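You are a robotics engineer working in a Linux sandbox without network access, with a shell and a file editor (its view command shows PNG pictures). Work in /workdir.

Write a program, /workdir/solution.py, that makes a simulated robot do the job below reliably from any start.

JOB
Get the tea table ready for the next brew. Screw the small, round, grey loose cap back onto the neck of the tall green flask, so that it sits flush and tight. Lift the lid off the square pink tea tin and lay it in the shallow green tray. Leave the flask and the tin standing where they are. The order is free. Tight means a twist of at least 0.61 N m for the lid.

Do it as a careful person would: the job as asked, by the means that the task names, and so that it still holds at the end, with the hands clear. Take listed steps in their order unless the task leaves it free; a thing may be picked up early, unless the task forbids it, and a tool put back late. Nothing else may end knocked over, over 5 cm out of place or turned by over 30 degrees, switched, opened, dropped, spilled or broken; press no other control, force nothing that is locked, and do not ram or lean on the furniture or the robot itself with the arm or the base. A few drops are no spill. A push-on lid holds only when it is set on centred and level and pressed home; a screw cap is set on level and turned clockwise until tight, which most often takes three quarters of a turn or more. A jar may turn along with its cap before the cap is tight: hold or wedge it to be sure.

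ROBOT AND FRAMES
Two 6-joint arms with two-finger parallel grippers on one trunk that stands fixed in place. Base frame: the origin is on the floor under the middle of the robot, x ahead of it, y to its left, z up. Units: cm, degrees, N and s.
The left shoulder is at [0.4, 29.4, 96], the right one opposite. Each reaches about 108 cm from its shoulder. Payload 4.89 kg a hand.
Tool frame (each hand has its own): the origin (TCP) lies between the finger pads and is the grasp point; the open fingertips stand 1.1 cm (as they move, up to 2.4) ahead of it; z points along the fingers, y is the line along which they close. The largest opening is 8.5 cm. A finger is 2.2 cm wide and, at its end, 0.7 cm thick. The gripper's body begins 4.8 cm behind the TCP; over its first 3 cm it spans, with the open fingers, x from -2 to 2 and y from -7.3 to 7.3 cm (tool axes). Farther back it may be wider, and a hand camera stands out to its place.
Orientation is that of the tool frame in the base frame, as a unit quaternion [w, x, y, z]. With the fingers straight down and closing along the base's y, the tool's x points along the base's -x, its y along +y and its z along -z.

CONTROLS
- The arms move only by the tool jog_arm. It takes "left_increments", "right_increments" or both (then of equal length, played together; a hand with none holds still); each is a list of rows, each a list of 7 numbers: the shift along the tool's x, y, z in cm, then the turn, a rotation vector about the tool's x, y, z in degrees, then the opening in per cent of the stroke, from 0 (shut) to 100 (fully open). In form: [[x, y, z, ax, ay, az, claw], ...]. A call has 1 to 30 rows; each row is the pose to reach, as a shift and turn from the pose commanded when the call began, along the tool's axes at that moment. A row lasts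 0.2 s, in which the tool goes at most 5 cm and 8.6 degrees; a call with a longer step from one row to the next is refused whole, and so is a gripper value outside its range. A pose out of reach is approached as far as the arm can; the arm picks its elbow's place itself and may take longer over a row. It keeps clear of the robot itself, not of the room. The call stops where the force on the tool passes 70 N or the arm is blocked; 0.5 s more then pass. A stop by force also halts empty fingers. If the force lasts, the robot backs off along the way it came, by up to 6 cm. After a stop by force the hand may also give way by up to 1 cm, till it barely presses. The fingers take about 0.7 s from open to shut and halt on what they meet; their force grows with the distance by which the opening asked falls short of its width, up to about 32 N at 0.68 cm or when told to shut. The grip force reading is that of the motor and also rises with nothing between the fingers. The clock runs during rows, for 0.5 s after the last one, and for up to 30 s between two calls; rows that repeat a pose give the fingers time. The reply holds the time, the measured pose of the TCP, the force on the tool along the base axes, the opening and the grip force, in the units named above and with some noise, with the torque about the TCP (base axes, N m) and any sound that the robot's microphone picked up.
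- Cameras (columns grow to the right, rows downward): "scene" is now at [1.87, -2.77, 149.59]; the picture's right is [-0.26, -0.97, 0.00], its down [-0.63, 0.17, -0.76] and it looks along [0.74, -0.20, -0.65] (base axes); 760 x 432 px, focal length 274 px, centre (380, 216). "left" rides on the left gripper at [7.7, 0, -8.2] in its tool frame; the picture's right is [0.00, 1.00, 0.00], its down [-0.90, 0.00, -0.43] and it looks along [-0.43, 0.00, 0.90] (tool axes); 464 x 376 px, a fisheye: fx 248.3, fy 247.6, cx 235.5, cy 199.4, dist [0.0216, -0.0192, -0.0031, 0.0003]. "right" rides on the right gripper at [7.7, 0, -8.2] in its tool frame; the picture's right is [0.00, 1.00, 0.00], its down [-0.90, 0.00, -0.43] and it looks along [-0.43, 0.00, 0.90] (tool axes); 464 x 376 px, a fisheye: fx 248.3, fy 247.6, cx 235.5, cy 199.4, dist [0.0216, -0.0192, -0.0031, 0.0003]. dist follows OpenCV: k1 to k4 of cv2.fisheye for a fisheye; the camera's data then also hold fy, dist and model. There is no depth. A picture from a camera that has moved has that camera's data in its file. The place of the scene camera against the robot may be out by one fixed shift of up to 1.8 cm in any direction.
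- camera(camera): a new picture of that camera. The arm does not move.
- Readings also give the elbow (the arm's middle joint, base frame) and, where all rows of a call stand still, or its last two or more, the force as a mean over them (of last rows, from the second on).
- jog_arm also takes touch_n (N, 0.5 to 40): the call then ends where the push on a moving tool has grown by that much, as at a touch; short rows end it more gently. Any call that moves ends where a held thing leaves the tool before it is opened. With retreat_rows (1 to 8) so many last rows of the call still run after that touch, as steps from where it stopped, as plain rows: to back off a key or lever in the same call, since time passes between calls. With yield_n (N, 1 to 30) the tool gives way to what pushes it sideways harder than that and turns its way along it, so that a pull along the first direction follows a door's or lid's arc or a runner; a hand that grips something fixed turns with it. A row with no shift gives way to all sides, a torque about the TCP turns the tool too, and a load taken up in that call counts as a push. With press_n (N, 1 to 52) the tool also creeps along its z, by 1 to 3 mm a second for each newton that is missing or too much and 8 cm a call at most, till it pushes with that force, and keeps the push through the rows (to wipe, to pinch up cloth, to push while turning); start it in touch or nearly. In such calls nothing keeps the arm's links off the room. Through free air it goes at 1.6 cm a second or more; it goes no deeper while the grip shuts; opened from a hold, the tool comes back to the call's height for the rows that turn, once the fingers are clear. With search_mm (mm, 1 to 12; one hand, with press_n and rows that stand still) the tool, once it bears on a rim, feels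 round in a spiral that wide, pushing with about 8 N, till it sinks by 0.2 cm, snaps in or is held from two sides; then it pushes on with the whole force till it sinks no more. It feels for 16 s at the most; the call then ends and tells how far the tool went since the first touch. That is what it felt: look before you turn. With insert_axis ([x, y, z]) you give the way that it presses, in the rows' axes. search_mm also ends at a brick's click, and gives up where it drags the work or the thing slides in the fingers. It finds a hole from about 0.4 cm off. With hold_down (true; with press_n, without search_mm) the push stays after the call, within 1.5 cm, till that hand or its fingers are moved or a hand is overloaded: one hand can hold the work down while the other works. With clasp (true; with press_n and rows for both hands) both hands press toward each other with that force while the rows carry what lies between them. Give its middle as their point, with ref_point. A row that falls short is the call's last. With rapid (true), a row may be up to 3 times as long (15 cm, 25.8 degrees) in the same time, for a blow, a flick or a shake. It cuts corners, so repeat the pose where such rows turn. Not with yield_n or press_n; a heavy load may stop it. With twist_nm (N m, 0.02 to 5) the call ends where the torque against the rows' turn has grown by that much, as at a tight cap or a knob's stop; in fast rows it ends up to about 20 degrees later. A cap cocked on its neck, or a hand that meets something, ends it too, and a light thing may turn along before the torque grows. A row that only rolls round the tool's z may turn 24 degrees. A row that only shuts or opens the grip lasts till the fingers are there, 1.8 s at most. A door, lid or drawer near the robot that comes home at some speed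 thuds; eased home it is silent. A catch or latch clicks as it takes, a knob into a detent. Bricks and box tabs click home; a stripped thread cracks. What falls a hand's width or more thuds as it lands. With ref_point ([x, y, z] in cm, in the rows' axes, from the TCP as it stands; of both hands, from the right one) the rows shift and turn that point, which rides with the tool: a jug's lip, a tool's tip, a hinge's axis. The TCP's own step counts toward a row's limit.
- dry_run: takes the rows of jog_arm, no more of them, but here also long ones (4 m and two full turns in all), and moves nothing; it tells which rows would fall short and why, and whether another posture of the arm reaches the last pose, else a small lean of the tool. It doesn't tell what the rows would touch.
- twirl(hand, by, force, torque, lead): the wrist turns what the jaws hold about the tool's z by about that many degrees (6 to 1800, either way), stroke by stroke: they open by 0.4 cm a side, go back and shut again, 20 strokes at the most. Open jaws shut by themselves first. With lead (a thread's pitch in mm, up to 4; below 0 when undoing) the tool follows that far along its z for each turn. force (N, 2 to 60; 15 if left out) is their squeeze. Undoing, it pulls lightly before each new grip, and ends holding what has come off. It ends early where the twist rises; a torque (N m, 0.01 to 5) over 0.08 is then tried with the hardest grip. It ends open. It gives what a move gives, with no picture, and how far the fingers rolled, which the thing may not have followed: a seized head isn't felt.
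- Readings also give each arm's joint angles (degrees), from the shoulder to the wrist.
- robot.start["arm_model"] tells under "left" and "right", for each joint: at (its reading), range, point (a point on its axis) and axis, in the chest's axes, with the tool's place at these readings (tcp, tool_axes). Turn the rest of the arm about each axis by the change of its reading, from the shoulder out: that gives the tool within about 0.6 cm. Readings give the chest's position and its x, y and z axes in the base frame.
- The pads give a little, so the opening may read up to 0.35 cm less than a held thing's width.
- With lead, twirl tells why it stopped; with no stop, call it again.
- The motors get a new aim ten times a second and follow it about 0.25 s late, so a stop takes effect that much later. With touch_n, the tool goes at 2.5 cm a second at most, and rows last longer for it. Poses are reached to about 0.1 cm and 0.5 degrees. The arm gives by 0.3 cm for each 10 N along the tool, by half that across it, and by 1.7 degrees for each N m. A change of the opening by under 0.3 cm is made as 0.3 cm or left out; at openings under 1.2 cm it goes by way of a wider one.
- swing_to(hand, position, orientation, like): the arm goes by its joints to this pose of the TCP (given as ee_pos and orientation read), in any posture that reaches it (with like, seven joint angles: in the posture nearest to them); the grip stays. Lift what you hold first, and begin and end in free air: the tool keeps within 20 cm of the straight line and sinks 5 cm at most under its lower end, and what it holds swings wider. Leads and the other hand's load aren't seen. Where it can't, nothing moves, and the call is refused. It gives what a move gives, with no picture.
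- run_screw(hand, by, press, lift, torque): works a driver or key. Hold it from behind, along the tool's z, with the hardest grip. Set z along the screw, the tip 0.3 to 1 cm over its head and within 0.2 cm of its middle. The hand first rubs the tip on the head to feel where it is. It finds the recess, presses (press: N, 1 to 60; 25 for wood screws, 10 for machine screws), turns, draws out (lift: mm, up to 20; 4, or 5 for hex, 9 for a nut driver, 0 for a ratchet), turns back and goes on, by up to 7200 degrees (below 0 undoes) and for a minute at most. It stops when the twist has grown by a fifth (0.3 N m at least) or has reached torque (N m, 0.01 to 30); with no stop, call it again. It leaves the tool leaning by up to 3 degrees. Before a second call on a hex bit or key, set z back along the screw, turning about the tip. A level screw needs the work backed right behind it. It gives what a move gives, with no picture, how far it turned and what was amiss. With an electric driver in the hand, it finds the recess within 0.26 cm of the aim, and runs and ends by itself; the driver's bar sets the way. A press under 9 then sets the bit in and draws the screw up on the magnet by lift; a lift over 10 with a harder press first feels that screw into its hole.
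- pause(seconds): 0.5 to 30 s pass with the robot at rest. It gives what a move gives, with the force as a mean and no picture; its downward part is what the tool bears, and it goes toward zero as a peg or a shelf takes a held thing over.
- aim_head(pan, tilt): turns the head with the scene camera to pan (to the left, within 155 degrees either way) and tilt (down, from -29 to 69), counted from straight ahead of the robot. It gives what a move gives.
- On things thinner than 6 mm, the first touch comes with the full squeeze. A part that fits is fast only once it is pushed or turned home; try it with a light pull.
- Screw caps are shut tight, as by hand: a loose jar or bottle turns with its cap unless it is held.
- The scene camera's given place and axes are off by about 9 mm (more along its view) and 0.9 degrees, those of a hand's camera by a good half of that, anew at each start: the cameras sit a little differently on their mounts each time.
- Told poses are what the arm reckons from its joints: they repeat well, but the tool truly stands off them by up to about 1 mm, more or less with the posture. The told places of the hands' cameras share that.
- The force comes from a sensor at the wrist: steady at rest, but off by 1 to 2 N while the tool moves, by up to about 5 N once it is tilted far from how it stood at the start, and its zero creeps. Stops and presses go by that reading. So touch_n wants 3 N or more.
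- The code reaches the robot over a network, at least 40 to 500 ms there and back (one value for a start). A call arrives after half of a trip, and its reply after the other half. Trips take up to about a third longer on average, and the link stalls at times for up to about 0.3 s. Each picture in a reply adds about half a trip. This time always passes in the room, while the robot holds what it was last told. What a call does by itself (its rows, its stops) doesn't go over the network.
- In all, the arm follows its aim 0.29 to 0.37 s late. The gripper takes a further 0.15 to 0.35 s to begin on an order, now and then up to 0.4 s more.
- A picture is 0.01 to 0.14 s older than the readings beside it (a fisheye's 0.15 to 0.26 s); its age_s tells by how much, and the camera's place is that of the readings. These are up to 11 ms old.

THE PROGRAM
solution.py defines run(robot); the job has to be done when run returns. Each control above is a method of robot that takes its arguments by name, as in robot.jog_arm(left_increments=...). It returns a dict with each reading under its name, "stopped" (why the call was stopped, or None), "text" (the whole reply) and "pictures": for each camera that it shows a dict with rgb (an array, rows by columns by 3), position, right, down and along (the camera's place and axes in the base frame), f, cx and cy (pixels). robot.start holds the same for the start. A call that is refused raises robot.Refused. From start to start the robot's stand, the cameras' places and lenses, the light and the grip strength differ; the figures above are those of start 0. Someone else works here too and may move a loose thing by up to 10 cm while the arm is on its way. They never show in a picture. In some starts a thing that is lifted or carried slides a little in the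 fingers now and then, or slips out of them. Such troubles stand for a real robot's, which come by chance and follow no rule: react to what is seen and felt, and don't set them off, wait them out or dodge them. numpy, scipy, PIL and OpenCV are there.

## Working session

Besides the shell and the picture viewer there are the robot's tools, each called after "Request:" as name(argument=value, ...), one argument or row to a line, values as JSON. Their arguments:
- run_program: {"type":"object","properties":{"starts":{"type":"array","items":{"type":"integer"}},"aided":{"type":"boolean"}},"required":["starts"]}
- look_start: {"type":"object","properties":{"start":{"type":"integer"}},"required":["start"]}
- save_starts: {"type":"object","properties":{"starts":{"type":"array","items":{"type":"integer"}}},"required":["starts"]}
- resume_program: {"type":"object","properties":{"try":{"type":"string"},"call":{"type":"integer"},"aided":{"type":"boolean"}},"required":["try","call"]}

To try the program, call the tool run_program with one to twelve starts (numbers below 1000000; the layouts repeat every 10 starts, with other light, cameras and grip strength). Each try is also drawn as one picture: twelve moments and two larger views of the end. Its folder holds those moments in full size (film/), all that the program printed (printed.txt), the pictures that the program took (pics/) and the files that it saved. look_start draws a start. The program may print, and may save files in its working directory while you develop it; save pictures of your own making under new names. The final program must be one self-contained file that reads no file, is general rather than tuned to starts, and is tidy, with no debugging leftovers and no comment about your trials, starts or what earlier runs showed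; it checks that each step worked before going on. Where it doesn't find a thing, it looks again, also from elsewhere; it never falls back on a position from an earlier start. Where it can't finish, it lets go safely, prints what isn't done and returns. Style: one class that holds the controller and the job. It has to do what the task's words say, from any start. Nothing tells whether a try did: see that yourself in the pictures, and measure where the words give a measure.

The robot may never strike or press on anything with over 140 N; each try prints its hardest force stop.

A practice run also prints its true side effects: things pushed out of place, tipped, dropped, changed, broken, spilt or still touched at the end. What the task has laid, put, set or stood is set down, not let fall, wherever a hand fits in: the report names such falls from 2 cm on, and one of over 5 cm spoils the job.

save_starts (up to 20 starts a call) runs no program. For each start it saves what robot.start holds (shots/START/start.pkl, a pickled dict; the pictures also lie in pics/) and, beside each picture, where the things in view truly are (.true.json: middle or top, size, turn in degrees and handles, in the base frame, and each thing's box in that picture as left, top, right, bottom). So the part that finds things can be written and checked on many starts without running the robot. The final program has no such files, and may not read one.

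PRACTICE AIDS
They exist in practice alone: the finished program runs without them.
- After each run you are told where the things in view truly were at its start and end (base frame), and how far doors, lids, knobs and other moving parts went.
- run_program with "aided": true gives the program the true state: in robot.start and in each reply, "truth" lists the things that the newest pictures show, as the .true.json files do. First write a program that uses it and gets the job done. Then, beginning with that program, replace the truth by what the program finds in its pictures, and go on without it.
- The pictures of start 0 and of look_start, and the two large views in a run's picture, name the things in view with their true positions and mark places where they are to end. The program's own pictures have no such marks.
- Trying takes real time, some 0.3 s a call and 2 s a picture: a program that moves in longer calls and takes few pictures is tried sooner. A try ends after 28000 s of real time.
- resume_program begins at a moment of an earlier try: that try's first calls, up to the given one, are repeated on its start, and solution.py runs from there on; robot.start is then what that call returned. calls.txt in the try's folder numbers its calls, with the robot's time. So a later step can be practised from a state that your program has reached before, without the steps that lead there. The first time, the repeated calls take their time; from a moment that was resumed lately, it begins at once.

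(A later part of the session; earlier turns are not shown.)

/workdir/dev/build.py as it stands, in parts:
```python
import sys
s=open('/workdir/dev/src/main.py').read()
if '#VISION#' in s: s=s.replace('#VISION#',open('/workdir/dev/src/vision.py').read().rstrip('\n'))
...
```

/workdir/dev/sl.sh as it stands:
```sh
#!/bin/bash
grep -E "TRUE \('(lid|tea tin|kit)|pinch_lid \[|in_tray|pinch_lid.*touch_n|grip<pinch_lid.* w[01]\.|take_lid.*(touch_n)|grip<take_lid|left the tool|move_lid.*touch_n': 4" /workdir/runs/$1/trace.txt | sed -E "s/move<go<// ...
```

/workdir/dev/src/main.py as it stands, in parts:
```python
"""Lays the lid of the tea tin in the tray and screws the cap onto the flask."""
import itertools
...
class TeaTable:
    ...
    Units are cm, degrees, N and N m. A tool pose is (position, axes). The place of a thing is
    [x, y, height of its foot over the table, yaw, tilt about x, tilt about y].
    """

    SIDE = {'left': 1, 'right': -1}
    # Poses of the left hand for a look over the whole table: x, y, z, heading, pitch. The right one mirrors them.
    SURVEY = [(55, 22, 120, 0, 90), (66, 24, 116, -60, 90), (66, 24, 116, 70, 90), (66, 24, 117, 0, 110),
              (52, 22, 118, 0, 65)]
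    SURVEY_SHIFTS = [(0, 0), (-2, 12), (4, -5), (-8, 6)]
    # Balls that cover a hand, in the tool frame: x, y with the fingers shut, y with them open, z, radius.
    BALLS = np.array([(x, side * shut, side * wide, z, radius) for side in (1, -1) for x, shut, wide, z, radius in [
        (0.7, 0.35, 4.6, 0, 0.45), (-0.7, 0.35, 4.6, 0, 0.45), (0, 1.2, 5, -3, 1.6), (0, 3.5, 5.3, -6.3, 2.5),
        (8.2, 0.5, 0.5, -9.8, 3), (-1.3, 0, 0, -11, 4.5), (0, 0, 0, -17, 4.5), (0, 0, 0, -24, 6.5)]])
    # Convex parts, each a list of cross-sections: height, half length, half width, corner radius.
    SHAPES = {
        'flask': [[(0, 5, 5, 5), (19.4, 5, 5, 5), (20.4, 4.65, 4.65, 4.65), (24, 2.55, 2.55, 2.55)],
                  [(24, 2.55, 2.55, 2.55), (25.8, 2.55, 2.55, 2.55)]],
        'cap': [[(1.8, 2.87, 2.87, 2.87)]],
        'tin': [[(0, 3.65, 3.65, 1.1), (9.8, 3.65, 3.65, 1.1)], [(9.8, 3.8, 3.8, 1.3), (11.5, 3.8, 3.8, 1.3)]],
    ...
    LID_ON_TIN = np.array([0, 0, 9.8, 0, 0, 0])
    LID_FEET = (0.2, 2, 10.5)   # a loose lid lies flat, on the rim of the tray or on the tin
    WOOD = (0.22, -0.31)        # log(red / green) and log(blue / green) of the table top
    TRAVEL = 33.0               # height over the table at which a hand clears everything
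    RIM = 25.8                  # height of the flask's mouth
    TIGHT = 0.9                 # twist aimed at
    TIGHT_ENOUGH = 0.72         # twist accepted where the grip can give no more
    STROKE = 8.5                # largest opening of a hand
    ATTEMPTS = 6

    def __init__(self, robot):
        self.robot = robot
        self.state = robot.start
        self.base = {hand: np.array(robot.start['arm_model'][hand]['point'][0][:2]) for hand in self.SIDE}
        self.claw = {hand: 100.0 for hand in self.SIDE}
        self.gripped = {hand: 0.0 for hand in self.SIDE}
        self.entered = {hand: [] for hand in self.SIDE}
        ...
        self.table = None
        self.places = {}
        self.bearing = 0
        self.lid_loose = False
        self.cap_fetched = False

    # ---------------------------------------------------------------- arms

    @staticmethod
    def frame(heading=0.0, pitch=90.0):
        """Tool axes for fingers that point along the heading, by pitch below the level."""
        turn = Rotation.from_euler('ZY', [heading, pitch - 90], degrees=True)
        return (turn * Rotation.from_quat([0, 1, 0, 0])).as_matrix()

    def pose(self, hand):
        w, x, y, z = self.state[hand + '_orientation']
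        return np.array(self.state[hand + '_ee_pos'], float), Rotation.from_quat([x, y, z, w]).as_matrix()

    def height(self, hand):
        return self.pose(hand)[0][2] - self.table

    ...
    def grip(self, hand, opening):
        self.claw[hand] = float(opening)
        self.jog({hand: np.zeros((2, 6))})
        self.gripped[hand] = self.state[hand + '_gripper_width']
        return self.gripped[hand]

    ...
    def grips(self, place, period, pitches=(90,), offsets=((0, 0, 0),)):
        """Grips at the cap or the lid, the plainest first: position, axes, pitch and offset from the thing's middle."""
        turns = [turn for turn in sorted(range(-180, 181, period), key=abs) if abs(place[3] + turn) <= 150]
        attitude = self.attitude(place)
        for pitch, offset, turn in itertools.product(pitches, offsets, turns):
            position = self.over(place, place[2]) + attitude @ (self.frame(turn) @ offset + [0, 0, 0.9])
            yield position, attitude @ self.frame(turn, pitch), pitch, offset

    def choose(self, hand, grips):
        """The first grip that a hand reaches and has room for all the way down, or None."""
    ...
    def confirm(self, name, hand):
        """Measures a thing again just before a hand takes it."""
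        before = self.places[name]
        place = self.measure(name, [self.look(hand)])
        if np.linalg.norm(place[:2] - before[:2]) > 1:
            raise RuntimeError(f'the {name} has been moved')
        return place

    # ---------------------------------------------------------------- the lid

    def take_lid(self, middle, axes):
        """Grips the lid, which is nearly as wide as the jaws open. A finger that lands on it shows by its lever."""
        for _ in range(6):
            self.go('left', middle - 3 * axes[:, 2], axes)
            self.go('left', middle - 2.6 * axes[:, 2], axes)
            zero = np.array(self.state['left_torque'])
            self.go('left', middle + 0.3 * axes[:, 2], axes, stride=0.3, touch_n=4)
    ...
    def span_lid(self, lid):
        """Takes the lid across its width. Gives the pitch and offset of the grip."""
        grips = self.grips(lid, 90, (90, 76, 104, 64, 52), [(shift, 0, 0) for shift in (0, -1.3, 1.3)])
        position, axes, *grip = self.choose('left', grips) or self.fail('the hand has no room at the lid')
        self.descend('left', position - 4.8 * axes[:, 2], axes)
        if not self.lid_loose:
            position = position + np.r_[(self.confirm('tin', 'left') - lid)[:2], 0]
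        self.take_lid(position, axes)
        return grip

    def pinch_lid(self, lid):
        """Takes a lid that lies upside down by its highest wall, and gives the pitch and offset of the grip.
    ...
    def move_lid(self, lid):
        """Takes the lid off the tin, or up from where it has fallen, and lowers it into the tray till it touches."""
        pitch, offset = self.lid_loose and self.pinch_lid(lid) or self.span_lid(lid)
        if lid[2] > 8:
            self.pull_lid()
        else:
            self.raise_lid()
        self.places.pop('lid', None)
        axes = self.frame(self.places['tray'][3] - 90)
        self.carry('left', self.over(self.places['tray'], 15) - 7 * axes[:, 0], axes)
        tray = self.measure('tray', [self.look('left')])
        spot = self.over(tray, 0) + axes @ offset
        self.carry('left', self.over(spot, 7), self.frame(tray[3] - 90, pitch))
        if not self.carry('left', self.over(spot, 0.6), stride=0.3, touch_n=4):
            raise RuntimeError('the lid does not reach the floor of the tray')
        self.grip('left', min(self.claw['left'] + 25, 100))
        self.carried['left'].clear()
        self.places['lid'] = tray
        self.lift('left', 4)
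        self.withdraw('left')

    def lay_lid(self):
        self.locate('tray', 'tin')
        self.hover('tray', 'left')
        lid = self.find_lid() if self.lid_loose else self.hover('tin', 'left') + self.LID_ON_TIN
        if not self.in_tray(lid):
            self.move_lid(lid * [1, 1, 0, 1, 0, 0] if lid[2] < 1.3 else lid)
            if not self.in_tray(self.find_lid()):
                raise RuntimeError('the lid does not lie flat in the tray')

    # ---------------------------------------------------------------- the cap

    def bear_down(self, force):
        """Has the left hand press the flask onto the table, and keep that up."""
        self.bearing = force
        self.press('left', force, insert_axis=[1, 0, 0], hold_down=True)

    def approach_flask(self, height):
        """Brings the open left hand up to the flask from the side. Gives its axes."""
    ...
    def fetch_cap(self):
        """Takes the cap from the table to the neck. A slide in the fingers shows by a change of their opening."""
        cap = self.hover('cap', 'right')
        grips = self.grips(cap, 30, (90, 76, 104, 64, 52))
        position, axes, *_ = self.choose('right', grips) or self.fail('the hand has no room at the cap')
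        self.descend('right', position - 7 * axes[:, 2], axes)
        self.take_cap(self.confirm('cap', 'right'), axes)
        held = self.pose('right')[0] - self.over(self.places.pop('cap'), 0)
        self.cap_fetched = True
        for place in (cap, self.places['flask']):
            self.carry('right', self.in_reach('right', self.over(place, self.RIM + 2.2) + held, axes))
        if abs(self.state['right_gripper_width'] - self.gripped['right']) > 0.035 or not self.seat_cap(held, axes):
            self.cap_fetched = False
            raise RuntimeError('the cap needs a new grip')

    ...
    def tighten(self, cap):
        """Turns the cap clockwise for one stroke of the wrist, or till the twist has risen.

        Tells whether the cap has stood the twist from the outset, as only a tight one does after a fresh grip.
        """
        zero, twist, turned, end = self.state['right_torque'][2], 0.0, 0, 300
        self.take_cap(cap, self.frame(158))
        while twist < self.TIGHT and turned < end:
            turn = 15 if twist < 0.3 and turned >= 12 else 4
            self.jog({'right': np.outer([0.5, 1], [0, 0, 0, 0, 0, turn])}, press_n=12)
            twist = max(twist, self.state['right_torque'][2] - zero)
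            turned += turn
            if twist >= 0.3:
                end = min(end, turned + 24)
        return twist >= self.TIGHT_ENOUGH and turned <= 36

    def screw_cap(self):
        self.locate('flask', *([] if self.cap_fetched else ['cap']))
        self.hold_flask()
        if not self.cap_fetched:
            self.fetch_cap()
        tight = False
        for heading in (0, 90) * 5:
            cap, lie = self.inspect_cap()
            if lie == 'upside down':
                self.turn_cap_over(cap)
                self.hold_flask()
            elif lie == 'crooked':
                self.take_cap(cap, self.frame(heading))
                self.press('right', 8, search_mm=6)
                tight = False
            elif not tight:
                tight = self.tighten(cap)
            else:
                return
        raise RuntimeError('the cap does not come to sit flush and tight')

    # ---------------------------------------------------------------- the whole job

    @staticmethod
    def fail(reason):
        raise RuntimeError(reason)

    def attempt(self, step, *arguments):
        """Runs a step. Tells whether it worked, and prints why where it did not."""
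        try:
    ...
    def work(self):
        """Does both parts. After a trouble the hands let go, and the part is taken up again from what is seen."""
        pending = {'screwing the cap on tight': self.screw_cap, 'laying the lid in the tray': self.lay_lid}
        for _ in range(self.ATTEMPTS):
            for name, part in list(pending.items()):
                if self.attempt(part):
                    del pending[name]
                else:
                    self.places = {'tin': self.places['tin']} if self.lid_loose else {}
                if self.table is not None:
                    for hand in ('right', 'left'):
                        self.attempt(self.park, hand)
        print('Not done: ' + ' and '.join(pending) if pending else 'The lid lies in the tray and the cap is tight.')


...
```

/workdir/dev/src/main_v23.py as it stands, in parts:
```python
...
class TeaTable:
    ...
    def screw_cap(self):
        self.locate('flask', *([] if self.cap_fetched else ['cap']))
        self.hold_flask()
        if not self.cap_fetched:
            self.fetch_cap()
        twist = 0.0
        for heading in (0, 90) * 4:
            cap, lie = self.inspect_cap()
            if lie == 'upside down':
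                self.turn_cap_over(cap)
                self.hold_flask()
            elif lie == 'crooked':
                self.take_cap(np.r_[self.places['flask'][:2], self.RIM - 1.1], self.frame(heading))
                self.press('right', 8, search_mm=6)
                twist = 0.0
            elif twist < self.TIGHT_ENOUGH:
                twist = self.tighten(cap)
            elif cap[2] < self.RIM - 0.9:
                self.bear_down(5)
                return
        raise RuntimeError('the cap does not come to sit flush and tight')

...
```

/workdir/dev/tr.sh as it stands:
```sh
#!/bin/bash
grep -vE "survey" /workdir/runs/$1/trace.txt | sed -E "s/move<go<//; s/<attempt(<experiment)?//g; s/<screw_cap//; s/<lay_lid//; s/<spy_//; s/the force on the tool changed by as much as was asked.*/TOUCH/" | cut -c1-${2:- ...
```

```bash
cd /workdir; for k in 8 3; do echo == $k; grep -E "move_lid|in_tray|TRUE \('lid', \(8" runs/038_start$k/trace.txt | sed -E "s/move<go<//; s/<lay_lid<attempt<experiment//; s/ F\[.*T\[[^]]*\]//" | tail -12 | cut -c1-150; done; echo; dev/tr.sh 038_start5 200 | grep -E "fetch_cap|seat_cap|Trouble" | head -60
```

```text
== 8
120 t187.7 withdraw<pull_lid<move_lid   R [55.11, 10.07, 97.48] w8.52 g0.0 j31.8(L z94.31 F-0.5 w8.16 g38.6)
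121 t190.6 withdraw<pull_lid<move_lid   R [51.98, -22.04, 101.76] w8.52 g0.0 j7.7(L z94.3 F-0.6 w8.16 g39.6)
122 t193.3 withdraw<pull_lid<move_lid   R [51.94, -24.04, 112.89] w8.52 g0.0 j6.0(L z94.31 F-0.7 w8.16 g39.0)
123 t196.7 carry<carry<move_lid   L [72.79, 19.88, 94.93] w8.16 g38.8 j-83.1
124 tNone look<move_lid camera {'camera': 'left'}
      TRUE ('lid', (8.2, 8.2, 1.8)) (72.8, 19.8, 95.0, -91.0, 1)
125 t198.2 carry<carry<move_lid   L [72.83, 23.36, 90.88] w8.16 g38.8 j-86.0
126 t199.7 grip<carry<move_lid   L [72.84, 23.36, 90.88] w8.52 g0.0 j-86.0
127 t201.3 grip<carry<move_lid   L [72.84, 23.36, 90.88] w7.24 g0.0 j-86.0
128 t202.6 carry<carry<move_lid   L [72.9, 26.92, 86.87] w7.24 g0.0 j-89.0
      TRUE ('lid', (8.2, 8.2, 1.8)) (72.7, 27.9, 81.3, 90.0, 180)
     in_tray [] [np.True_]
== 3
119 t211.7 carry<carry<pull_lid<move_lid   L [77.19, 5.06, 94.26] w8.12 g31.9 j18.1
120 t213.4 grip<release<withdraw<pull_lid<move_lid   R [75.33, 5.01, 85.57] w8.52 g0.1 j19.3(L z94.25 F-0.6 w8.12 g32.1)
121 t215.0 withdraw<pull_lid<move_lid   R [66.4, 5.08, 85.59] w8.52 g0.0 j22.5(L z94.25 F-0.4 w8.12 g32.3)
122 t217.1 withdraw<pull_lid<move_lid   R [55.39, 5.16, 97.54] w8.52 g0.1 j28.5(L z94.25 F-0.4 w8.12 g31.9)
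123 t219.7 withdraw<pull_lid<move_lid   R [51.95, -21.97, 101.95] w8.52 g0.1 j7.5(L z94.24 F-0.4 w8.12 g31.8)
124 t222.6 withdraw<pull_lid<move_lid   R [52.09, -24.17, 112.88] w8.52 g0.1 j5.6(L z94.25 F-0.4 w8.12 g31.8)
125 t224.7 carry<carry<move_lid   L [75.81, 8.57, 94.52] w8.12 g31.8 j-16.0
126 t226.3 grip<carry<move_lid   L [75.8, 8.56, 94.52] w8.52 g0.1 j-16.0
127 t228.0 grip<carry<move_lid   L [75.81, 8.56, 94.52] w7.24 g0.1 j-16.0
128 t230.8 carry<carry<move_lid   L [73.04, 14.9, 94.83] w7.24 g0.0 j-79.0
      TRUE ('lid', (8.2, 8.2, 1.8)) (70.3, 21.8, 81.3, 91.0, 180)
     in_tray [] [np.True_]

30 t51.1 fly<hover<fetch_cap   R [80.16, -24.89, 112.89] F[-0.3, -0.2, -0.3] T[0.03, -0.02, 0.0] w8.53 g0.0 j2.5(L z102.27 F24.4 w7.48 g31.4)
31 tNone look<hover<fetch_cap camera {'camera': 'right'}
32 tNone choose<fetch_cap dry_run 
33 t53.2 descend<fetch_cap   R [80.04, -25.11, 113.06] F[-0.2, -0.1, -0.2] T[0.02, 0.0, 0.0] w8.53 g0.0 j2.8(L z102.27 F24.6 w7.48 g31.4)
34 t55.9 descend<fetch_cap   R [79.97, -25.15, 87.85] F[0.1, -0.5, -0.1] T[0.08, 0.04, 0.01] w8.53 g0.1 j2.9(L z102.27 F24.8 w7.48 g31.3)
35 tNone look<confirm<fetch_cap camera {'camera': 'right'}
36 t57.6 take_cap<fetch_cap   R [79.97, -25.06, 84.6] F[0.2, 0.1, 0.2] T[0.01, 0.03, 0.01] w8.53 g0.1 j2.2(L z102.27 F24.7 w7.48 g31.1)
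37 t59.6 take_cap<fetch_cap  {'touch_n': 5} R [80.13, -25.11, 82.37] F[0.0, 0.1, -0.3] T[0.0, 0.0, 0.0] w8.53 g0.0 j2.8(L z102.27 F24.5 w7.48 g30.9)
38 t62.0 grip<take_cap<fetch_cap   R [80.09, -25.11, 82.37] F[0.5, 0.2, 1.0] T[0.01, 0.02, 0.0] w5.71 g31.7 j2.8(L z102.27 F24.5 w7.48 g31.3)
39 t64.9 carry<carry<fetch_cap   R [80.26, -25.14, 110.38] F[0.1, 0.2, -0.4] T[-0.01, 0.02, -0.02] w5.75 g30.3 j2.8(L z102.27 F24.8 w7.43 g30.8)
40 t67.1 carry<carry<fetch_cap   R [75.12, -10.13, 110.41] F[0.1, -0.4, -0.4] T[0.06, 0.03, -0.01] w5.75 g30.2 j14.7(L z102.27 F24.3 w7.43 g31.2)
134 t248.5 fly<hover<fetch_cap   R [79.07, -25.0, 113.03] F[0.0, 0.8, -0.1] T[-0.09, 0.01, 0.0] w8.53 g0.1 j2.9(L z102.27 F24.8 w7.43 g31.2)
135 tNone look<hover<fetch_cap camera {'camera': 'right'}
136 tNone choose<fetch_cap dry_run 
137 t250.5 descend<fetch_cap   R [79.13, -24.79, 112.96] F[0.1, 0.2, 0.0] T[-0.01, 0.0, 0.0] w8.53 g0.0 j3.1(L z102.27 F24.7 w7.43 g31.6)
138 t253.2 descend<fetch_cap   R [79.19, -24.89, 87.92] F[0.1, -0.2, -0.2] T[0.03, -0.01, 0.0] w8.53 g0.0 j2.5(L z102.27 F24.5 w7.43 g30.7)
139 tNone look<confirm<fetch_cap camera {'camera': 'right'}
140 t255.0 take_cap<fetch_cap   R [79.03, -24.89, 84.6] F[0.0, 0.2, 0.1] T[-0.01, -0.01, 0.0] w8.53 g0.2 j3.0(L z102.28 F24.8 w7.43 g31.7)
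141 t256.9 take_cap<fetch_cap  {'touch_n': 5} R [79.04, -24.81, 82.34] F[0.2, 0.4, -0.3] T[-0.03, 0.02, 0.0] w8.53 g0.0 j2.9(L z102.28 F24.8 w7.43 g30.9)
142 t259.4 grip<take_cap<fetch_cap   R [79.03, -24.81, 82.42] F[0.7, 0.0, 1.8] T[0.06, -0.02, -0.02] w5.71 g31.2 j3.1(L z102.28 F24.5 w7.43 g30.7)
143 t262.2 carry<carry<fetch_cap   R [79.17, -24.88, 110.38] F[0.2, 0.2, -0.6] T[0.0, 0.02, -0.01] w5.71 g30.7 j3.0(L z102.28 F24.9 w7.43 g31.2)
144 t264.4 carry<carry<fetch_cap   R [75.02, -10.08, 110.45] F[0.5, 0.0, -0.5] T[0.04, 0.06, -0.01] w5.67 g30.5 j14.7(L z102.28 F24.5 w7.43 g31.4)
203 t389.4 fly<hover<fetch_cap   R [78.56, -25.05, 112.99] F[0.0, 0.7, -0.4] T[-0.09, 0.01, 0.0] w8.53 g0.1 j2.8(L z102.32 F25.2 w7.39 g31.3)
204 tNone look<hover<fetch_cap camera {'camera': 'right'}
205 tNone choose<fetch_cap dry_run 
206 t391.4 descend<fetch_cap   R [78.92, -24.77, 112.99] F[0.5, 0.4, 0.1] T[-0.03, 0.07, -0.01] w8.53 g0.0 j3.0(L z102.32 F24.7 w7.39 g30.8)
207 t394.2 descend<fetch_cap   R [78.98, -24.99, 87.96] F[0.3, 0.6, 0.1] T[-0.08, 0.04, -0.01] w8.53 g0.1 j3.0(L z102.32 F25.3 w7.39 g31.0)
208 tNone look<confirm<fetch_cap camera {'camera': 'right'}
209 t395.9 take_cap<fetch_cap   R [78.85, -24.75, 84.59] F[0.8, 0.4, 0.2] T[-0.04, 0.12, 0.02] w8.53 g0.1 j2.6(L z102.32 F25.0 w7.39 g31.0)
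210 t397.9 take_cap<fetch_cap  {'touch_n': 5} R [78.99, -24.88, 82.39] F[0.3, 0.3, 0.1] T[-0.02, 0.03, 0.0] w8.53 g0.0 j3.0(L z102.32 F24.8 w7.39 g31.0)
211 t400.3 grip<take_cap<fetch_cap   R [78.93, -24.85, 82.38] F[0.4, 0.1, 1.4] T[-0.02, 0.0, 0.02] w5.71 g32.1 j3.0(L z102.33 F24.8 w7.39 g31.2)
212 t403.2 carry<carry<fetch_cap   R [78.99, -24.88, 110.36] F[0.2, 0.2, -0.3] T[0.01, 0.02, -0.02] w5.71 g32.3 j3.0(L z102.33 F25.0 w7.39 g31.4)
213 t405.2 carry<carry<fetch_cap   R [75.21, -10.03, 110.33] F[0.4, -0.3, -0.2] T[0.07, 0.04, -0.02] w5.71 g32.2 j14.7(L z102.33 F25.0 w7.39 g30.8)
214 t406.5 carry<carry<seat_cap<fetch_cap   R [75.1, -10.09, 109.42] F[0.0, 0.3, 0.4] T[0.0, 0.0, 0.0] w5.71 g31.9 j14.7(L z102.33 F24.9 w7.39 g31.1)
215 t409.3 carry<carry<seat_cap<fetch_cap  {'touch_n': 4} R [75.09, -10.06, 107.02] F[-1.0, 0.2, -0.4] T[-0.01, 0.12, 0.0] w5.71 g31.9 j14.7(L z102.33 F24.9 w7.39 g30.8) | stopped in row 11 (right han
```

```bash
cd /workdir; dev/tr.sh 038_start5 190 | awk '/^40 t/,/^50 t/' | sed -E 's/\(L z.*//' ; dev/tr.sh 038_start5 190 | awk '/^144 t/,/^151 t/'| sed -E 's/\(L z.*//'; grep -E "TRUE \('lid', \(5" runs/038_start5/trace.txt | head; cat runs/038_start5/printed.txt | head -20
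```

```text
40 t67.1 carry<carry<fetch_cap   R [75.12, -10.13, 110.41] F[0.1, -0.4, -0.4] T[0.06, 0.03, -0.01] w5.75 g30.2 j14.7
41 t68.8 withdraw<park pause {'seconds': 1}
42 t76.2 withdraw<park  {'touch_n': 6} R [80.29, -25.1, 110.45] F[-0.1, 0.7, -0.2] T[-0.08, 0.02, 0.01] w5.75 g30.2 j2.9
43 t88.5 withdraw<park  {'touch_n': 6} R [80.12, -25.16, 82.31] F[-0.2, -0.1, -0.3] T[0.03, 0.0, 0.01] w5.71 g30.3 j2.9
44 t90.2 grip<release<withdraw<park   R [80.17, -25.17, 82.36] F[0.2, -0.2, -0.6] T[0.03, 0.03, 0.0] w8.53 g0.1 j2.9
45 t91.4 lift<withdraw<park   R [80.16, -25.18, 85.36] F[0.0, 0.1, -0.6] T[-0.02, 0.0, -0.01] w8.53 g0.0 j2.9
46 t94.1 fly<withdraw<park   R [80.05, -25.17, 113.02] F[-0.1, 0.1, -0.8] T[-0.01, -0.01, -0.01] w8.53 g0.1 j2.9
47 t96.9 fly<park   R [52.04, -24.18, 112.97] F[0.9, -0.3, -0.7] T[0.07, 0.13, -0.02] w8.53 g0.1 j5.5
48 t98.6 press<bear_down<release<withdraw<park  {'press_n': 4, 'insert_axis': [1, 0, 0], 'hold_down': True} L [75.06, -10.07, 102.44] F[-4.4, 0.5, 5.6] T[-0.03, -0.01, -0.05] w7.29 g26.4 j-0
49 t100.2 grip<release<withdraw<park   L [75.14, -10.08, 102.26] F[-1.7, 0.0, 0.1] T[-0.02, -0.05, -0.05] w8.53 g0.0 j-0.1
50 t101.7 withdraw<park   L [70.28, -7.37, 101.94] F[-1.3, 0.0, 0.3] T[0.0, -0.05, -0.07] w8.53 g0.1 j0.1
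144 t264.4 carry<carry<fetch_cap   R [75.02, -10.08, 110.45] F[0.5, 0.0, -0.5] T[0.04, 0.06, -0.01] w5.67 g30.5 j14.7
145 t266.1 withdraw<park pause {'seconds': 1}
146 t273.3 withdraw<park  {'touch_n': 6} R [79.23, -24.85, 110.37] F[0.1, 0.6, -0.6] T[-0.06, 0.01, -0.01] w5.67 g30.5 j3.0
147 t285.6 withdraw<park  {'touch_n': 6} R [78.92, -24.84, 82.47] F[0.1, 0.3, 0.0] T[-0.01, 0.01, 0.01] w5.67 g30.1 j3.1
148 t287.2 grip<release<withdraw<park   R [78.88, -24.84, 82.43] F[0.3, 0.0, 0.3] T[0.03, 0.05, 0.02] w8.53 g0.2 j3.1
149 t288.5 lift<withdraw<park   R [78.89, -24.82, 85.46] F[-0.3, 0.4, -0.6] T[-0.03, -0.04, -0.01] w8.53 g0.2 j3.1
150 t291.1 fly<withdraw<park   R [78.92, -24.89, 113.03] F[0.2, 0.5, -1.3] T[-0.04, 0.03, -0.01] w8.53 g0.0 j3.0
151 t293.8 fly<park   R [52.04, -24.12, 113.04] F[0.2, 0.1, -0.4] T[0.01, 0.01, -0.01] w8.53 g0.1 j5.6
      TRUE ('lid', (5.8, 5.8, 1.8)) (79.0, -24.8, 80.9, 0.0, 0)
      TRUE ('lid', (5.8, 5.8, 1.8)) (78.9, -24.8, 80.9, 0.0, 0)
      TRUE ('lid', (5.8, 5.8, 1.8)) (75.0, -10.0, 105.5, 0.0, 0)
      TRUE ('lid', (5.8, 5.8, 1.8)) (75.0, -10.0, 105.3, 99.0, 0)
      TRUE ('lid', (5.8, 5.8, 1.8)) (75.0, -10.0, 105.3, 98.0, 0)
Trouble: the cap needs a new grip
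let fall at [74.5 16.2 94.8]
Trouble: the left hand has lost its load
Trouble: the cap needs a new grip
The lid lies in the tray and the cap is tight.
```

```bash
cd /workdir; grep -H "Trouble" runs/03[0-3]_start*/printed.txt | sed 's/runs.//; s/.printed.txt//' ; for r in runs/03[0-3]_start* runs/038_start*; do echo -n "$r: "; grep -E "grip<take_cap<fetch_cap|carry<fetch_cap|carry<seat_cap" $r/trace.txt | sed -E 's/\(L z.*//' | grep -oE " w[0-9.]+" | tr -d '\n'; echo; done | sed 's/runs.//'
```

```text
030_start28:Trouble: the grip missed the cap
030_start28:Trouble: the cap is not on the flask
030_start28:Trouble: the cap is not in sight
030_start28:Trouble: the cap is not in sight
030_start28:Trouble: the cap is not in sight
030_start28:Trouble: the cap is not in sight
030_start28:Trouble: the cap is not in sight
030_start28:Trouble: the cap is not where it was
030_start28:Trouble: the cap is not to be found
030_start28:Trouble: the cap is not in sight
030_start28:Trouble: the cap is not in sight
030_start28:Trouble: the cap is not in sight
030_start28:Trouble: the cap is not in sight
030_start28:Trouble: the cap is not in sight
030_start28:Trouble: the cap is not where it was
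030_start28:Trouble: the cap is not to be found
030_start23:  w5.74 w5.74 w5.74 w5.74 w5.74
030_start24:  w5.72 w5.72 w5.72 w5.72 w5.72
030_start25:  w5.72 w5.72 w5.72 w5.72 w5.72
030_start26:  w5.72 w5.72 w5.72 w5.72 w5.72
030_start27:  w5.72 w5.72 w5.72 w5.72 w5.72
030_start28:  w5.73 w5.8 w5.8 w5.8 w5.8
031_start28: 
032_start28:  w5.73 w5.73 w5.73 w5.73 w5.73
032_start29:  w5.71 w5.71 w5.71 w5.71 w5.71
032_start30:  w5.74 w5.74 w5.74 w5.74 w5.74
032_start31:  w5.73 w5.73 w5.73 w5.73 w5.73
032_start32:  w5.74 w5.74 w5.74 w5.74 w5.74
032_start33:  w5.73 w5.73 w5.73 w5.73 w5.73
032_start34:  w5.72 w5.72 w5.72 w5.72 w5.72
032_start35:  w5.71 w5.71 w5.71 w5.71 w5.71
032_start36:  w5.71 w5.71 w5.71 w5.71 w5.71
032_start37:  w5.72 w5.72 w5.72 w5.72 w5.72
032_start38:  w5.72 w5.72 w5.72 w5.72 w5.72
032_start39:  w5.74 w5.74 w5.74 w5.74 w5.74
033_start28:  w5.73 w5.73 w5.73 w5.73 w5.73
038_start11:  w5.72 w5.72 w5.72 w5.72 w5.72
038_start2:  w5.71 w5.71 w5.71 w5.71 w5.71
038_start3:  w5.72 w5.72 w5.72 w5.72 w5.72
038_start5:  w5.71 w5.75 w5.75 w5.71 w5.71 w5.67 w5.71 w5.71 w5.71 w5.71 w5.71
038_start8:  w5.72 w5.72 w5.72 w5.72 w5.72
038_start9:  w5.72 w5.72 w5.72 w5.72 w5.72
```

```bash
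cd /workdir; python - <<'E'
p='dev/src/main.py'; s=open(p).read()
def rep(old,new):
    global s
    assert s.count(old)==1, old
    s=s.replace(old,new)
rep('"""Lays the lid of the tea tin in the tray and screws the cap onto the flask."""','"""Screws the cap onto the flask and lays the lid of the tea tin in the tray."""')
rep("ATTEMPTS = 6","ATTEMPTS = 8")
rep("""        grips = self.grips(lid, 90, (90, 76, 104, 64, 52), [(shift, 0, 0) for shift in (0, -1.3, 1.3)])
        position, axes, *grip = self.choose('left', grips) or self.fail('the hand has no room at the lid')
""","""        choice = self.choose('left', self.grips(lid, 90, self.PITCHES, [(shift, 0, 0) for shift in (0, -1.3, 1.3)]))
        if not choice:
            raise RuntimeError('the hand has no room at the lid')
        position, axes, *grip = choice
""")
rep("""        grips = self.grips(cap, 30, (90, 76, 104, 64, 52))
        position, axes, *_ = self.choose('right', grips) or self.fail('the hand has no room at the cap')
""","""        choice = self.choose('right', self.grips(cap, 30, self.PITCHES))
        if not choice:
            raise RuntimeError('the hand has no room at the cap')
        position, axes, *_ = choice
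""")
rep("""    @staticmethod
    def fail(reason):
        raise RuntimeError(reason)

""","")
rep("""        pitch, offset = self.lid_loose and self.pinch_lid(lid) or self.span_lid(lid)
""","""        pinched = self.pinch_lid(lid) if self.lid_loose else None
        pitch, offset = pinched or self.span_lid(lid)
""")
rep("""    SURVEY_SHIFTS = [(0, 0), (-2, 12), (4, -5), (-8, 6)]
""","""    SURVEY_SHIFTS = [(0, 0), (-2, 12), (4, -5), (-8, 6)]
    PITCHES = (90, 76, 104, 64, 52)     # of the fingers in a grip from above, the plainest first
""")
rep("'The lid lies in the tray and the cap is tight.'","'The cap is tight and the lid lies in the tray.'")
a=s.index("    # ---------------------------------------------------------------- the lid")
b=s.index("    # ---------------------------------------------------------------- the cap")
c=s.index("    # ---------------------------------------------------------------- the whole job")
s=s[:a]+s[b:c]+s[a:b]+s[c:]
open(p,'w').write(s)
E
awk 'length>120' dev/src/main.py; python dev/build.py; python -m pyflakes solution.py 2>&1 | head; python -c "import ast;ast.parse(open('/workdir/solution.py').read())"; diff solution.py dev/src/main.py && echo same; cat dev/build.py
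```

```text
built 822 lines
python3.13: No module named pyflakes
same
import sys
s=open('/workdir/dev/src/main.py').read()
if '#VISION#' in s: s=s.replace('#VISION#',open('/workdir/dev/src/vision.py').read().rstrip('\n'))
if len(sys.argv)>1 and sys.argv[1]=='dev':
    s+=open('/workdir/dev/src/shim.py').read()
    for f in sys.argv[2:]: s+='\n'+open(f).read()
open('/workdir/solution.py','w').write(s); compile(s,'solution.py','exec'); print('built',len(s.split('\n')),'lines')
```

Request:
run_program(
  starts=[40,41,42,43,44,45,46,47,48,49,50,51],
)

```text
start 40: the program ran to its end; ended at 243 s after 144 calls; force stops 0; side effects: none; picture: runs/039_start40/film.png
truly, at the start (base frame, cm): tea flask middle [75.0, -15.0, 92.9], turned 0.0 degrees; tea tin middle [77.0, 5.0, 85.6], turned 0.0 degrees; lid middle [77.0, 5.0, 90.7], turned 0.0 degrees
truly, at the end (base frame, cm): tea flask middle [75.0, -15.0, 92.9], turned 0.0 degrees; tea tin middle [77.0, 5.0, 85.6], turned 0.0 degrees; lid middle [75.0, -15.0, 105.3], turned 98.0 degrees; lid middle [73.2, 22.1, 81.3], turned -91.0 degrees; kit tray middle [73.0, 22.0, 81.5], turned 0.0 degrees
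truly, parts that move: kettle lid turns from 0 (shut) to 82 (open) degrees: -0 at the start, -0 to -0 on the way, -0 at the end; kettle switch turns from 0 (shut) to 14 (open) degrees: 0 at the start, 0 to 0 on the way, 0 at the end; first aid drawer slides from 0 (shut) to 312 (open) mm: 0 at the start, 0 to 0 on the way, 0 at the end; tea drawer slides from 0 (shut) to 312 (open) mm: 0 at the start, 0 to 0 on the way, 0 at the end
The cap is tight and the lid lies in the tray.

start 41: the program ran to its end; ended at 235 s after 144 calls; force stops 0; side effects: none; picture: runs/039_start41/film.png
truly, at the start (base frame, cm): tea flask middle [70.0, -10.0, 92.9], turned 0.0 degrees; tea tin middle [72.0, 10.0, 85.6], turned 0.0 degrees; lid middle [72.0, 10.0, 90.7], turned 0.0 degrees; kit tray middle [68.0, 27.0, 81.5], turned 0.0 degrees
truly, at the end (base frame, cm): tea flask middle [70.0, -9.9, 92.9], turned 0.0 degrees; tea tin middle [72.0, 9.9, 85.6], turned 0.0 degrees; lid middle [70.0, -9.9, 105.3], turned 99.0 degrees; lid middle [68.0, 27.3, 81.3], turned -90.0 degrees; kit tray middle [68.0, 27.0, 81.5], turned 0.0 degrees
truly, parts that move: kettle lid turns from 0 (shut) to 82 (open) degrees: -0 at the start, -0 to -0 on the way, -0 at the end; first aid drawer slides from 0 (shut) to 312 (open) mm: 0 at the start, 0 to 0 on the way, 0 at the end; kettle switch turns from 0 (shut) to 14 (open) degrees: 0 at the start, 0 to 0 on the way, 0 at the end; tea drawer slides from 0 (shut) to 312 (open) mm: 0 at the start, 0 to 0 on the way, 0 at the end
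The cap is tight and the lid lies in the tray.

start 42: the program ran to its end; ended at 260 s after 144 calls; force stops 0; side effects: none; picture: runs/039_start42/film.png
truly, at the start (base frame, cm): tea flask middle [75.0, -10.0, 92.9], turned 0.0 degrees; tea tin middle [77.0, 10.0, 85.6], turned 0.0 degrees
truly, at the end (base frame, cm): tea flask middle [75.0, -10.0, 92.9], turned 0.0 degrees; tea tin middle [77.1, 10.1, 85.6], turned 0.0 degrees; lid middle [75.0, -10.0, 105.3], turned 98.0 degrees; lid middle [72.9, 26.8, 81.3], turned -90.0 degrees; kit tray middle [72.9, 27.0, 81.5], turned 0.0 degrees
truly, parts that move: first aid drawer slides from 0 (shut) to 312 (open) mm: 0 at the start, 0 to 0 on the way, 0 at the end; kettle lid turns from 0 (shut) to 82 (open) degrees: -0 at the start, -0 to -0 on the way, -0 at the end; kettle switch turns from 0 (shut) to 14 (open) degrees: 0 at the start, 0 to 0 on the way, 0 at the end; tea drawer slides from 0 (shut) to 312 (open) mm: 0 at the start, 0 to 0 on the way, 0 at the end
The cap is tight and the lid lies in the tray.

start 43: the program ran to its end; ended at 276 s after 154 calls; force stops 0; side effects: none; picture: runs/039_start43/film.png
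truly, at the start (base frame, cm): tea flask middle [75.0, -15.0, 92.9], turned 0.0 degrees; tea tin middle [77.0, 5.0, 85.6], turned 0.0 degrees; lid middle [77.0, 5.0, 90.7], turned 0.0 degrees
truly, at the end (base frame, cm): tea flask middle [74.9, -15.0, 92.9], turned 0.0 degrees; tea tin middle [77.0, 5.2, 85.6], turned 0.0 degrees; lid middle [74.9, -15.0, 105.3], turned 98.0 degrees; lid middle [73.1, 22.1, 81.3], turned -90.0 degrees; kit tray middle [73.0, 22.0, 81.5], turned 0.0 degrees
truly, parts that move: kettle lid turns from 0 (shut) to 82 (open) degrees: -0 at the start, -0 to -0 on the way, -0 at the end; kettle switch turns from 0 (shut) to 14 (open) degrees: 0 at the start, 0 to 0 on the way, 0 at the end; first aid drawer slides from 0 (shut) to 312 (open) mm: 0 at the start, 0 to 0 on the way, 0 at the end; tea drawer slides from 0 (shut) to 312 (open) mm: 0 at the start, 0 to 0 on the way, 0 at the end
The cap is tight and the lid lies in the tray.

start 44: the program ran to its end; ended at 367 s after 199 calls; force stops 0; side effects: none; picture: runs/039_start44/film.png
truly, at the start (base frame, cm): tea flask middle [70.0, -10.0, 92.9], turned 0.0 degrees; tea tin middle [72.0, 10.0, 85.6], turned 0.0 degrees; lid middle [72.0, 10.0, 90.7], turned 0.0 degrees; kit tray middle [68.0, 27.0, 81.5], turned 0.0 degrees
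truly, at the end (base frame, cm): tea flask middle [70.0, -10.0, 92.9], turned 0.0 degrees; tea tin middle [72.0, 10.1, 85.6], turned 0.0 degrees; lid middle [70.0, -10.0, 105.3], turned 98.0 degrees; lid middle [67.9, 27.1, 81.3], turned -90.0 degrees; kit tray middle [68.0, 27.0, 81.5], turned 0.0 degrees
truly, parts that move: kettle lid turns from 0 (shut) to 82 (open) degrees: -0 at the start, -0 to -0 on the way, -0 at the end; first aid drawer slides from 0 (shut) to 312 (open) mm: 0 at the start, 0 to 0 on the way, 0 at the end; kettle switch turns from 0 (shut) to 14 (open) degrees: 0 at the start, 0 to 0 on the way, 0 at the end; tea drawer slides from 0 (shut) to 312 (open) mm: 0 at the start, 0 to 0 on the way, 0 at the end
Trouble: the cap needs a new grip
The cap is tight and the lid lies in the tray.

start 45: the program ran to its end; ended at 277 s after 143 calls; force stops 0; side effects: none; picture: runs/039_start45/film.png
truly, at the start (base frame, cm): tea flask middle [75.0, -10.0, 92.9], turned 0.0 degrees; tea tin middle [77.0, 10.0, 85.6], turned 0.0 degrees
truly, at the end (base frame, cm): tea flask middle [75.0, -10.0, 92.9], turned 0.0 degrees; tea tin middle [77.0, 10.3, 85.6], turned 0.0 degrees; lid middle [75.0, -10.0, 105.3], turned 98.0 degrees; lid middle [73.0, 27.1, 81.3], turned -90.0 degrees; kit tray middle [73.0, 27.0, 81.5], turned 0.0 degrees
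truly, parts that move: first aid drawer slides from 0 (shut) to 312 (open) mm: 0 at the start, 0 to 0 on the way, 0 at the end; kettle lid turns from 0 (shut) to 82 (open) degrees: -0 at the start, -0 to -0 on the way, -0 at the end; kettle switch turns from 0 (shut) to 14 (open) degrees: 0 at the start, 0 to 0 on the way, 0 at the end; tea drawer slides from 0 (shut) to 312 (open) mm: 0 at the start, 0 to 0 on the way, 0 at the end
The cap is tight and the lid lies in the tray.

start 46: the program ran to its end; ended at 261 s after 144 calls; force stops 0; side effects: none; picture: runs/039_start46/film.png
truly, at the start (base frame, cm): tea flask middle [75.0, -15.0, 92.9], turned 0.0 degrees; tea tin middle [77.0, 5.0, 85.6], turned 0.0 degrees
truly, at the end (base frame, cm): tea flask middle [74.9, -15.1, 92.9], turned 0.0 degrees; tea tin middle [77.0, 5.3, 85.6], turned -1.0 degrees; lid middle [74.9, -15.1, 105.3], turned 98.0 degrees; lid middle [73.0, 22.0, 81.3], turned -90.0 degrees; kit tray middle [73.0, 22.0, 81.5], turned 0.0 degrees
truly, parts that move: kettle lid turns from 0 (shut) to 82 (open) degrees: -0 at the start, -0 to -0 on the way, -0 at the end; kettle switch turns from 0 (shut) to 14 (open) degrees: 0 at the start, 0 to 0 on the way, 0 at the end; first aid drawer slides from 0 (shut) to 312 (open) mm: 0 at the start, 0 to 0 on the way, 0 at the end; tea drawer slides from 0 (shut) to 312 (open) mm: 0 at the start, 0 to 0 on the way, 0 at the end
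The cap is tight and the lid lies in the tray.

start 47: the program ran to its end; ended at 229 s after 144 calls; force stops 0; side effects: none; picture: runs/039_start47/film.png
truly, at the start (base frame, cm): tea flask middle [70.0, -10.0, 92.9], turned 0.0 degrees; tea tin middle [72.0, 10.0, 85.6], turned 0.0 degrees
truly, at the end (base frame, cm): tea flask middle [70.0, -10.1, 92.9], turned 0.0 degrees; tea tin middle [72.0, 10.0, 85.6], turned 0.0 degrees; lid middle [70.0, -10.1, 105.3], turned 98.0 degrees; lid middle [67.8, 26.9, 81.3], turned -90.0 degrees; kit tray middle [68.0, 27.0, 81.5], turned 0.0 degrees
truly, parts that move: kettle lid turns from 0 (shut) to 82 (open) degrees: -0 at the start, -0 to -0 on the way, -0 at the end; first aid drawer slides from 0 (shut) to 312 (open) mm: 0 at the start, 0 to 0 on the way, 0 at the end; kettle switch turns from 0 (shut) to 14 (open) degrees: 0 at the start, 0 to 0 on the way, 0 at the end; tea drawer slides from 0 (shut) to 312 (open) mm: 0 at the start, 0 to 0 on the way, 0 at the end
The cap is tight and the lid lies in the tray.

start 48: the program ran to its end; ended at 280 s after 144 calls; force stops 0; side effects: none; picture: runs/039_start48/film.png
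truly, at the start (base frame, cm): tea flask middle [75.0, -10.0, 92.9], turned 0.0 degrees; tea tin middle [77.0, 10.0, 85.6], turned 0.0 degrees
truly, at the end (base frame, cm): tea flask middle [75.1, -10.1, 92.9], turned -1.0 degrees; tea tin middle [77.0, 10.1, 85.6], turned 0.0 degrees; lid middle [75.1, -10.1, 105.3], turned 98.0 degrees; lid middle [72.9, 27.1, 81.3], turned -90.0 degrees; kit tray middle [73.0, 27.0, 81.5], turned 0.0 degrees
truly, parts that move: first aid drawer slides from 0 (shut) to 312 (open) mm: 0 at the start, 0 to 0 on the way, 0 at the end; kettle lid turns from 0 (shut) to 82 (open) degrees: -0 at the start, -0 to -0 on the way, -0 at the end; kettle switch turns from 0 (shut) to 14 (open) degrees: 0 at the start, 0 to 0 on the way, 0 at the end; tea drawer slides from 0 (shut) to 312 (open) mm: 0 at the start, 0 to 0 on the way, 0 at the end
The cap is tight and the lid lies in the tray.

start 49: the program ran to its end; ended at 245 s after 142 calls; force stops 0; side effects: none; picture: runs/039_start49/film.png
truly, at the start (base frame, cm): tea flask middle [75.0, -15.0, 92.9], turned 0.0 degrees; tea tin middle [77.0, 5.0, 85.6], turned 0.0 degrees
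truly, at the end (base frame, cm): tea flask middle [75.1, -14.9, 92.9], turned 0.0 degrees; tea tin middle [77.0, 5.3, 85.6], turned 1.0 degrees; lid middle [75.1, -14.9, 105.3], turned 98.0 degrees; lid middle [73.1, 22.1, 81.3], turned -90.0 degrees; kit tray middle [73.0, 22.0, 81.5], turned 0.0 degrees
truly, parts that move: kettle lid turns from 0 (shut) to 82 (open) degrees: -0 at the start, -0 to -0 on the way, -0 at the end; kettle switch turns from 0 (shut) to 14 (open) degrees: 0 at the start, 0 to 0 on the way, 0 at the end; first aid drawer slides from 0 (shut) to 312 (open) mm: 0 at the start, 0 to 0 on the way, 0 at the end; tea drawer slides from 0 (shut) to 312 (open) mm: 0 at the start, 0 to 0 on the way, 0 at the end
The cap is tight and the lid lies in the tray.

start 50: the program ran to its end; ended at 260 s after 142 calls; force stops 0; side effects: none; picture: runs/039_start50/film.png
truly, at the start (base frame, cm): tea flask middle [75.0, -15.0, 92.9], turned 0.0 degrees; tea tin middle [77.0, 5.0, 85.6], turned 0.0 degrees; lid middle [77.0, 5.0, 90.7], turned 0.0 degrees; kit tray middle [73.0, 22.0, 81.5], turned 0.0 degrees
truly, at the end (base frame, cm): tea flask middle [75.2, -14.9, 92.9], turned 0.0 degrees; tea tin middle [77.0, 5.1, 85.6], turned 0.0 degrees; lid middle [75.2, -14.9, 105.3], turned 97.0 degrees; lid middle [73.2, 22.4, 81.3], turned -90.0 degrees; kit tray middle [73.0, 22.0, 81.5], turned 0.0 degrees
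truly, parts that move: kettle lid turns from 0 (shut) to 82 (open) degrees: -0 at the start, -0 to -0 on the way, -0 at the end; kettle switch turns from 0 (shut) to 14 (open) degrees: 0 at the start, 0 to 0 on the way, 0 at the end; first aid drawer slides from 0 (shut) to 312 (open) mm: 0 at the start, 0 to 0 on the way, 0 at the end; tea drawer slides from 0 (shut) to 312 (open) mm: 0 at the start, 0 to 0 on the way, 0 at the end
The cap is tight and the lid lies in the tray.

start 51: the program ran to its end; ended at 253 s after 143 calls; force stops 0; side effects: none; picture: runs/039_start51/film.png
truly, at the start (base frame, cm): tea flask middle [70.0, -10.0, 92.9], turned 0.0 degrees; tea tin middle [72.0, 10.0, 85.6], turned 0.0 degrees; lid middle [72.0, 10.0, 90.7], turned 0.0 degrees; kit tray middle [68.0, 27.0, 81.5], turned 0.0 degrees
truly, at the end (base frame, cm): tea flask middle [70.1, -9.9, 92.9], turned 0.0 degrees; tea tin middle [72.1, 10.1, 85.6], turned 0.0 degrees; lid middle [70.1, -9.9, 105.3], turned 98.0 degrees; lid middle [68.1, 27.2, 81.3], turned -90.0 degrees; kit tray middle [68.0, 27.0, 81.5], turned 0.0 degrees
truly, parts that move: kettle lid turns from 0 (shut) to 82 (open) degrees: -0 at the start, -0 to -0 on the way, -0 at the end; first aid drawer slides from 0 (shut) to 312 (open) mm: 0 at the start, 0 to 0 on the way, 0 at the end; kettle switch turns from 0 (shut) to 14 (open) degrees: 0 at the start, 0 to 0 on the way, 0 at the end; tea drawer slides from 0 (shut) to 312 (open) mm: 0 at the start, 0 to 0 on the way, 0 at the end
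The cap is tight and the lid lies in the tray.
```

View /workdir/runs/039_start44/film.png

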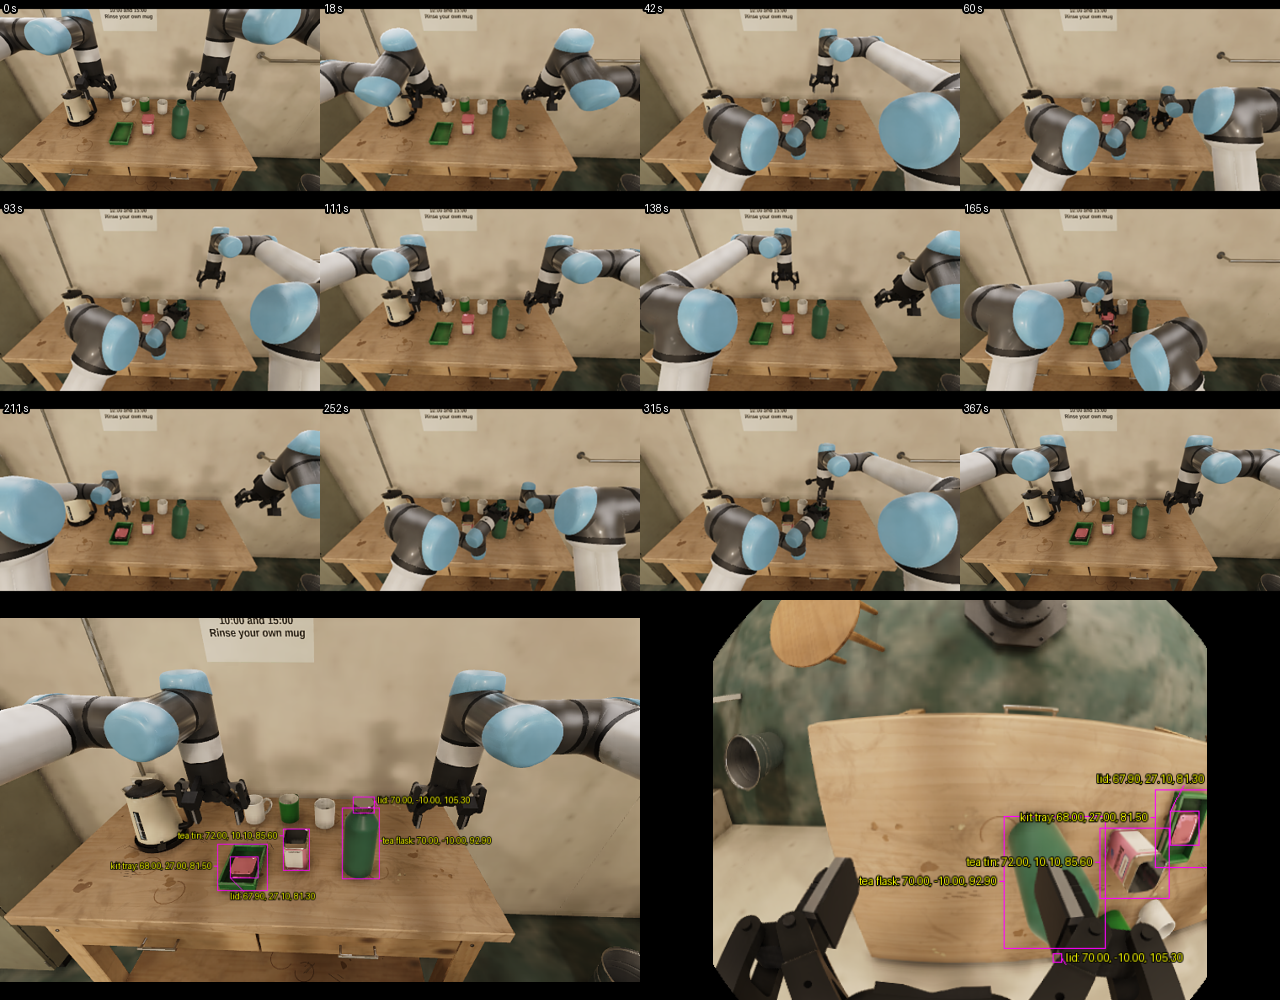

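```bash
cd /workdir; ls runs/039_start44 runs/039_start44/film; sed -n 1,12p runs/039_start44/calls.txt | cut -c1-250; grep -c . runs/039_start44/calls.txt
```

```text
runs/039_start44:
calls.txt
film
film.png
pics
printed.txt
solution.py

runs/039_start44/film:
00_0s.png
01_18s.png
02_42s.png
03_60s.png
04_93s.png
05_111s.png
06_138s.png
07_165s.png
08_211s.png
09_252s.png
10_315s.png
11_367s.png
1 1.8 s jog_arm
2 2.0 s camera
3 2.4 s camera
4 5.4 s jog_arm
5 5.7 s camera
6 6.0 s camera
7 11.1 s jog_arm
8 11.3 s camera
9 11.7 s camera
10 15.1 s jog_arm
11 15.3 s camera
12 15.7 s camera
199
```

```bash
cd /workdir; cp dev/src/main.py dev/src/main_v39.py; python - <<'E'
p='dev/src/main.py'; s=open(p).read()
def rep(old,new):
    global s
    assert s.count(old)==1, old
    s=s.replace(old,new)
rep("""        Tells whether the cap has stood the twist from the outset, as only a tight one does after a fresh grip.
""","""        Gives the twist if the cap has stood it from the outset, as only a tight one does after a fresh grip, else 0.
""")
rep("        return twist >= self.TIGHT_ENOUGH and turned <= 36\n","        return twist if turned <= 36 else 0.0\n")
rep("""        tight = False
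        for heading in (0, 90) * 5:""","""        twist = 0.0
        for heading in (0, 90) * 5:""")
rep("""                tight = False
            elif not tight:
                tight = self.tighten(cap)
            else:
                return
""","""                twist = 0.0
            elif twist < self.TIGHT_ENOUGH:
                twist = self.tighten(cap)
            else:
                print(f'The cap sits flush and stands a twist of {twist:.2f} N m.')
                return
""")
rep("""                raise RuntimeError('the lid does not lie flat in the tray')
""","""                raise RuntimeError('the lid does not lie flat in the tray')
        print('The lid lies in the tray.')
""")
rep("""        print('Not done: ' + ' and '.join(pending) if pending else 'The cap is tight and the lid lies in the tray.')
""","""        if pending:
            print('Not done:', ' and '.join(pending))
""")
open(p,'w').write(s)
E
awk 'length>120' dev/src/main.py; python dev/build.py
```

```text
built 825 lines
```

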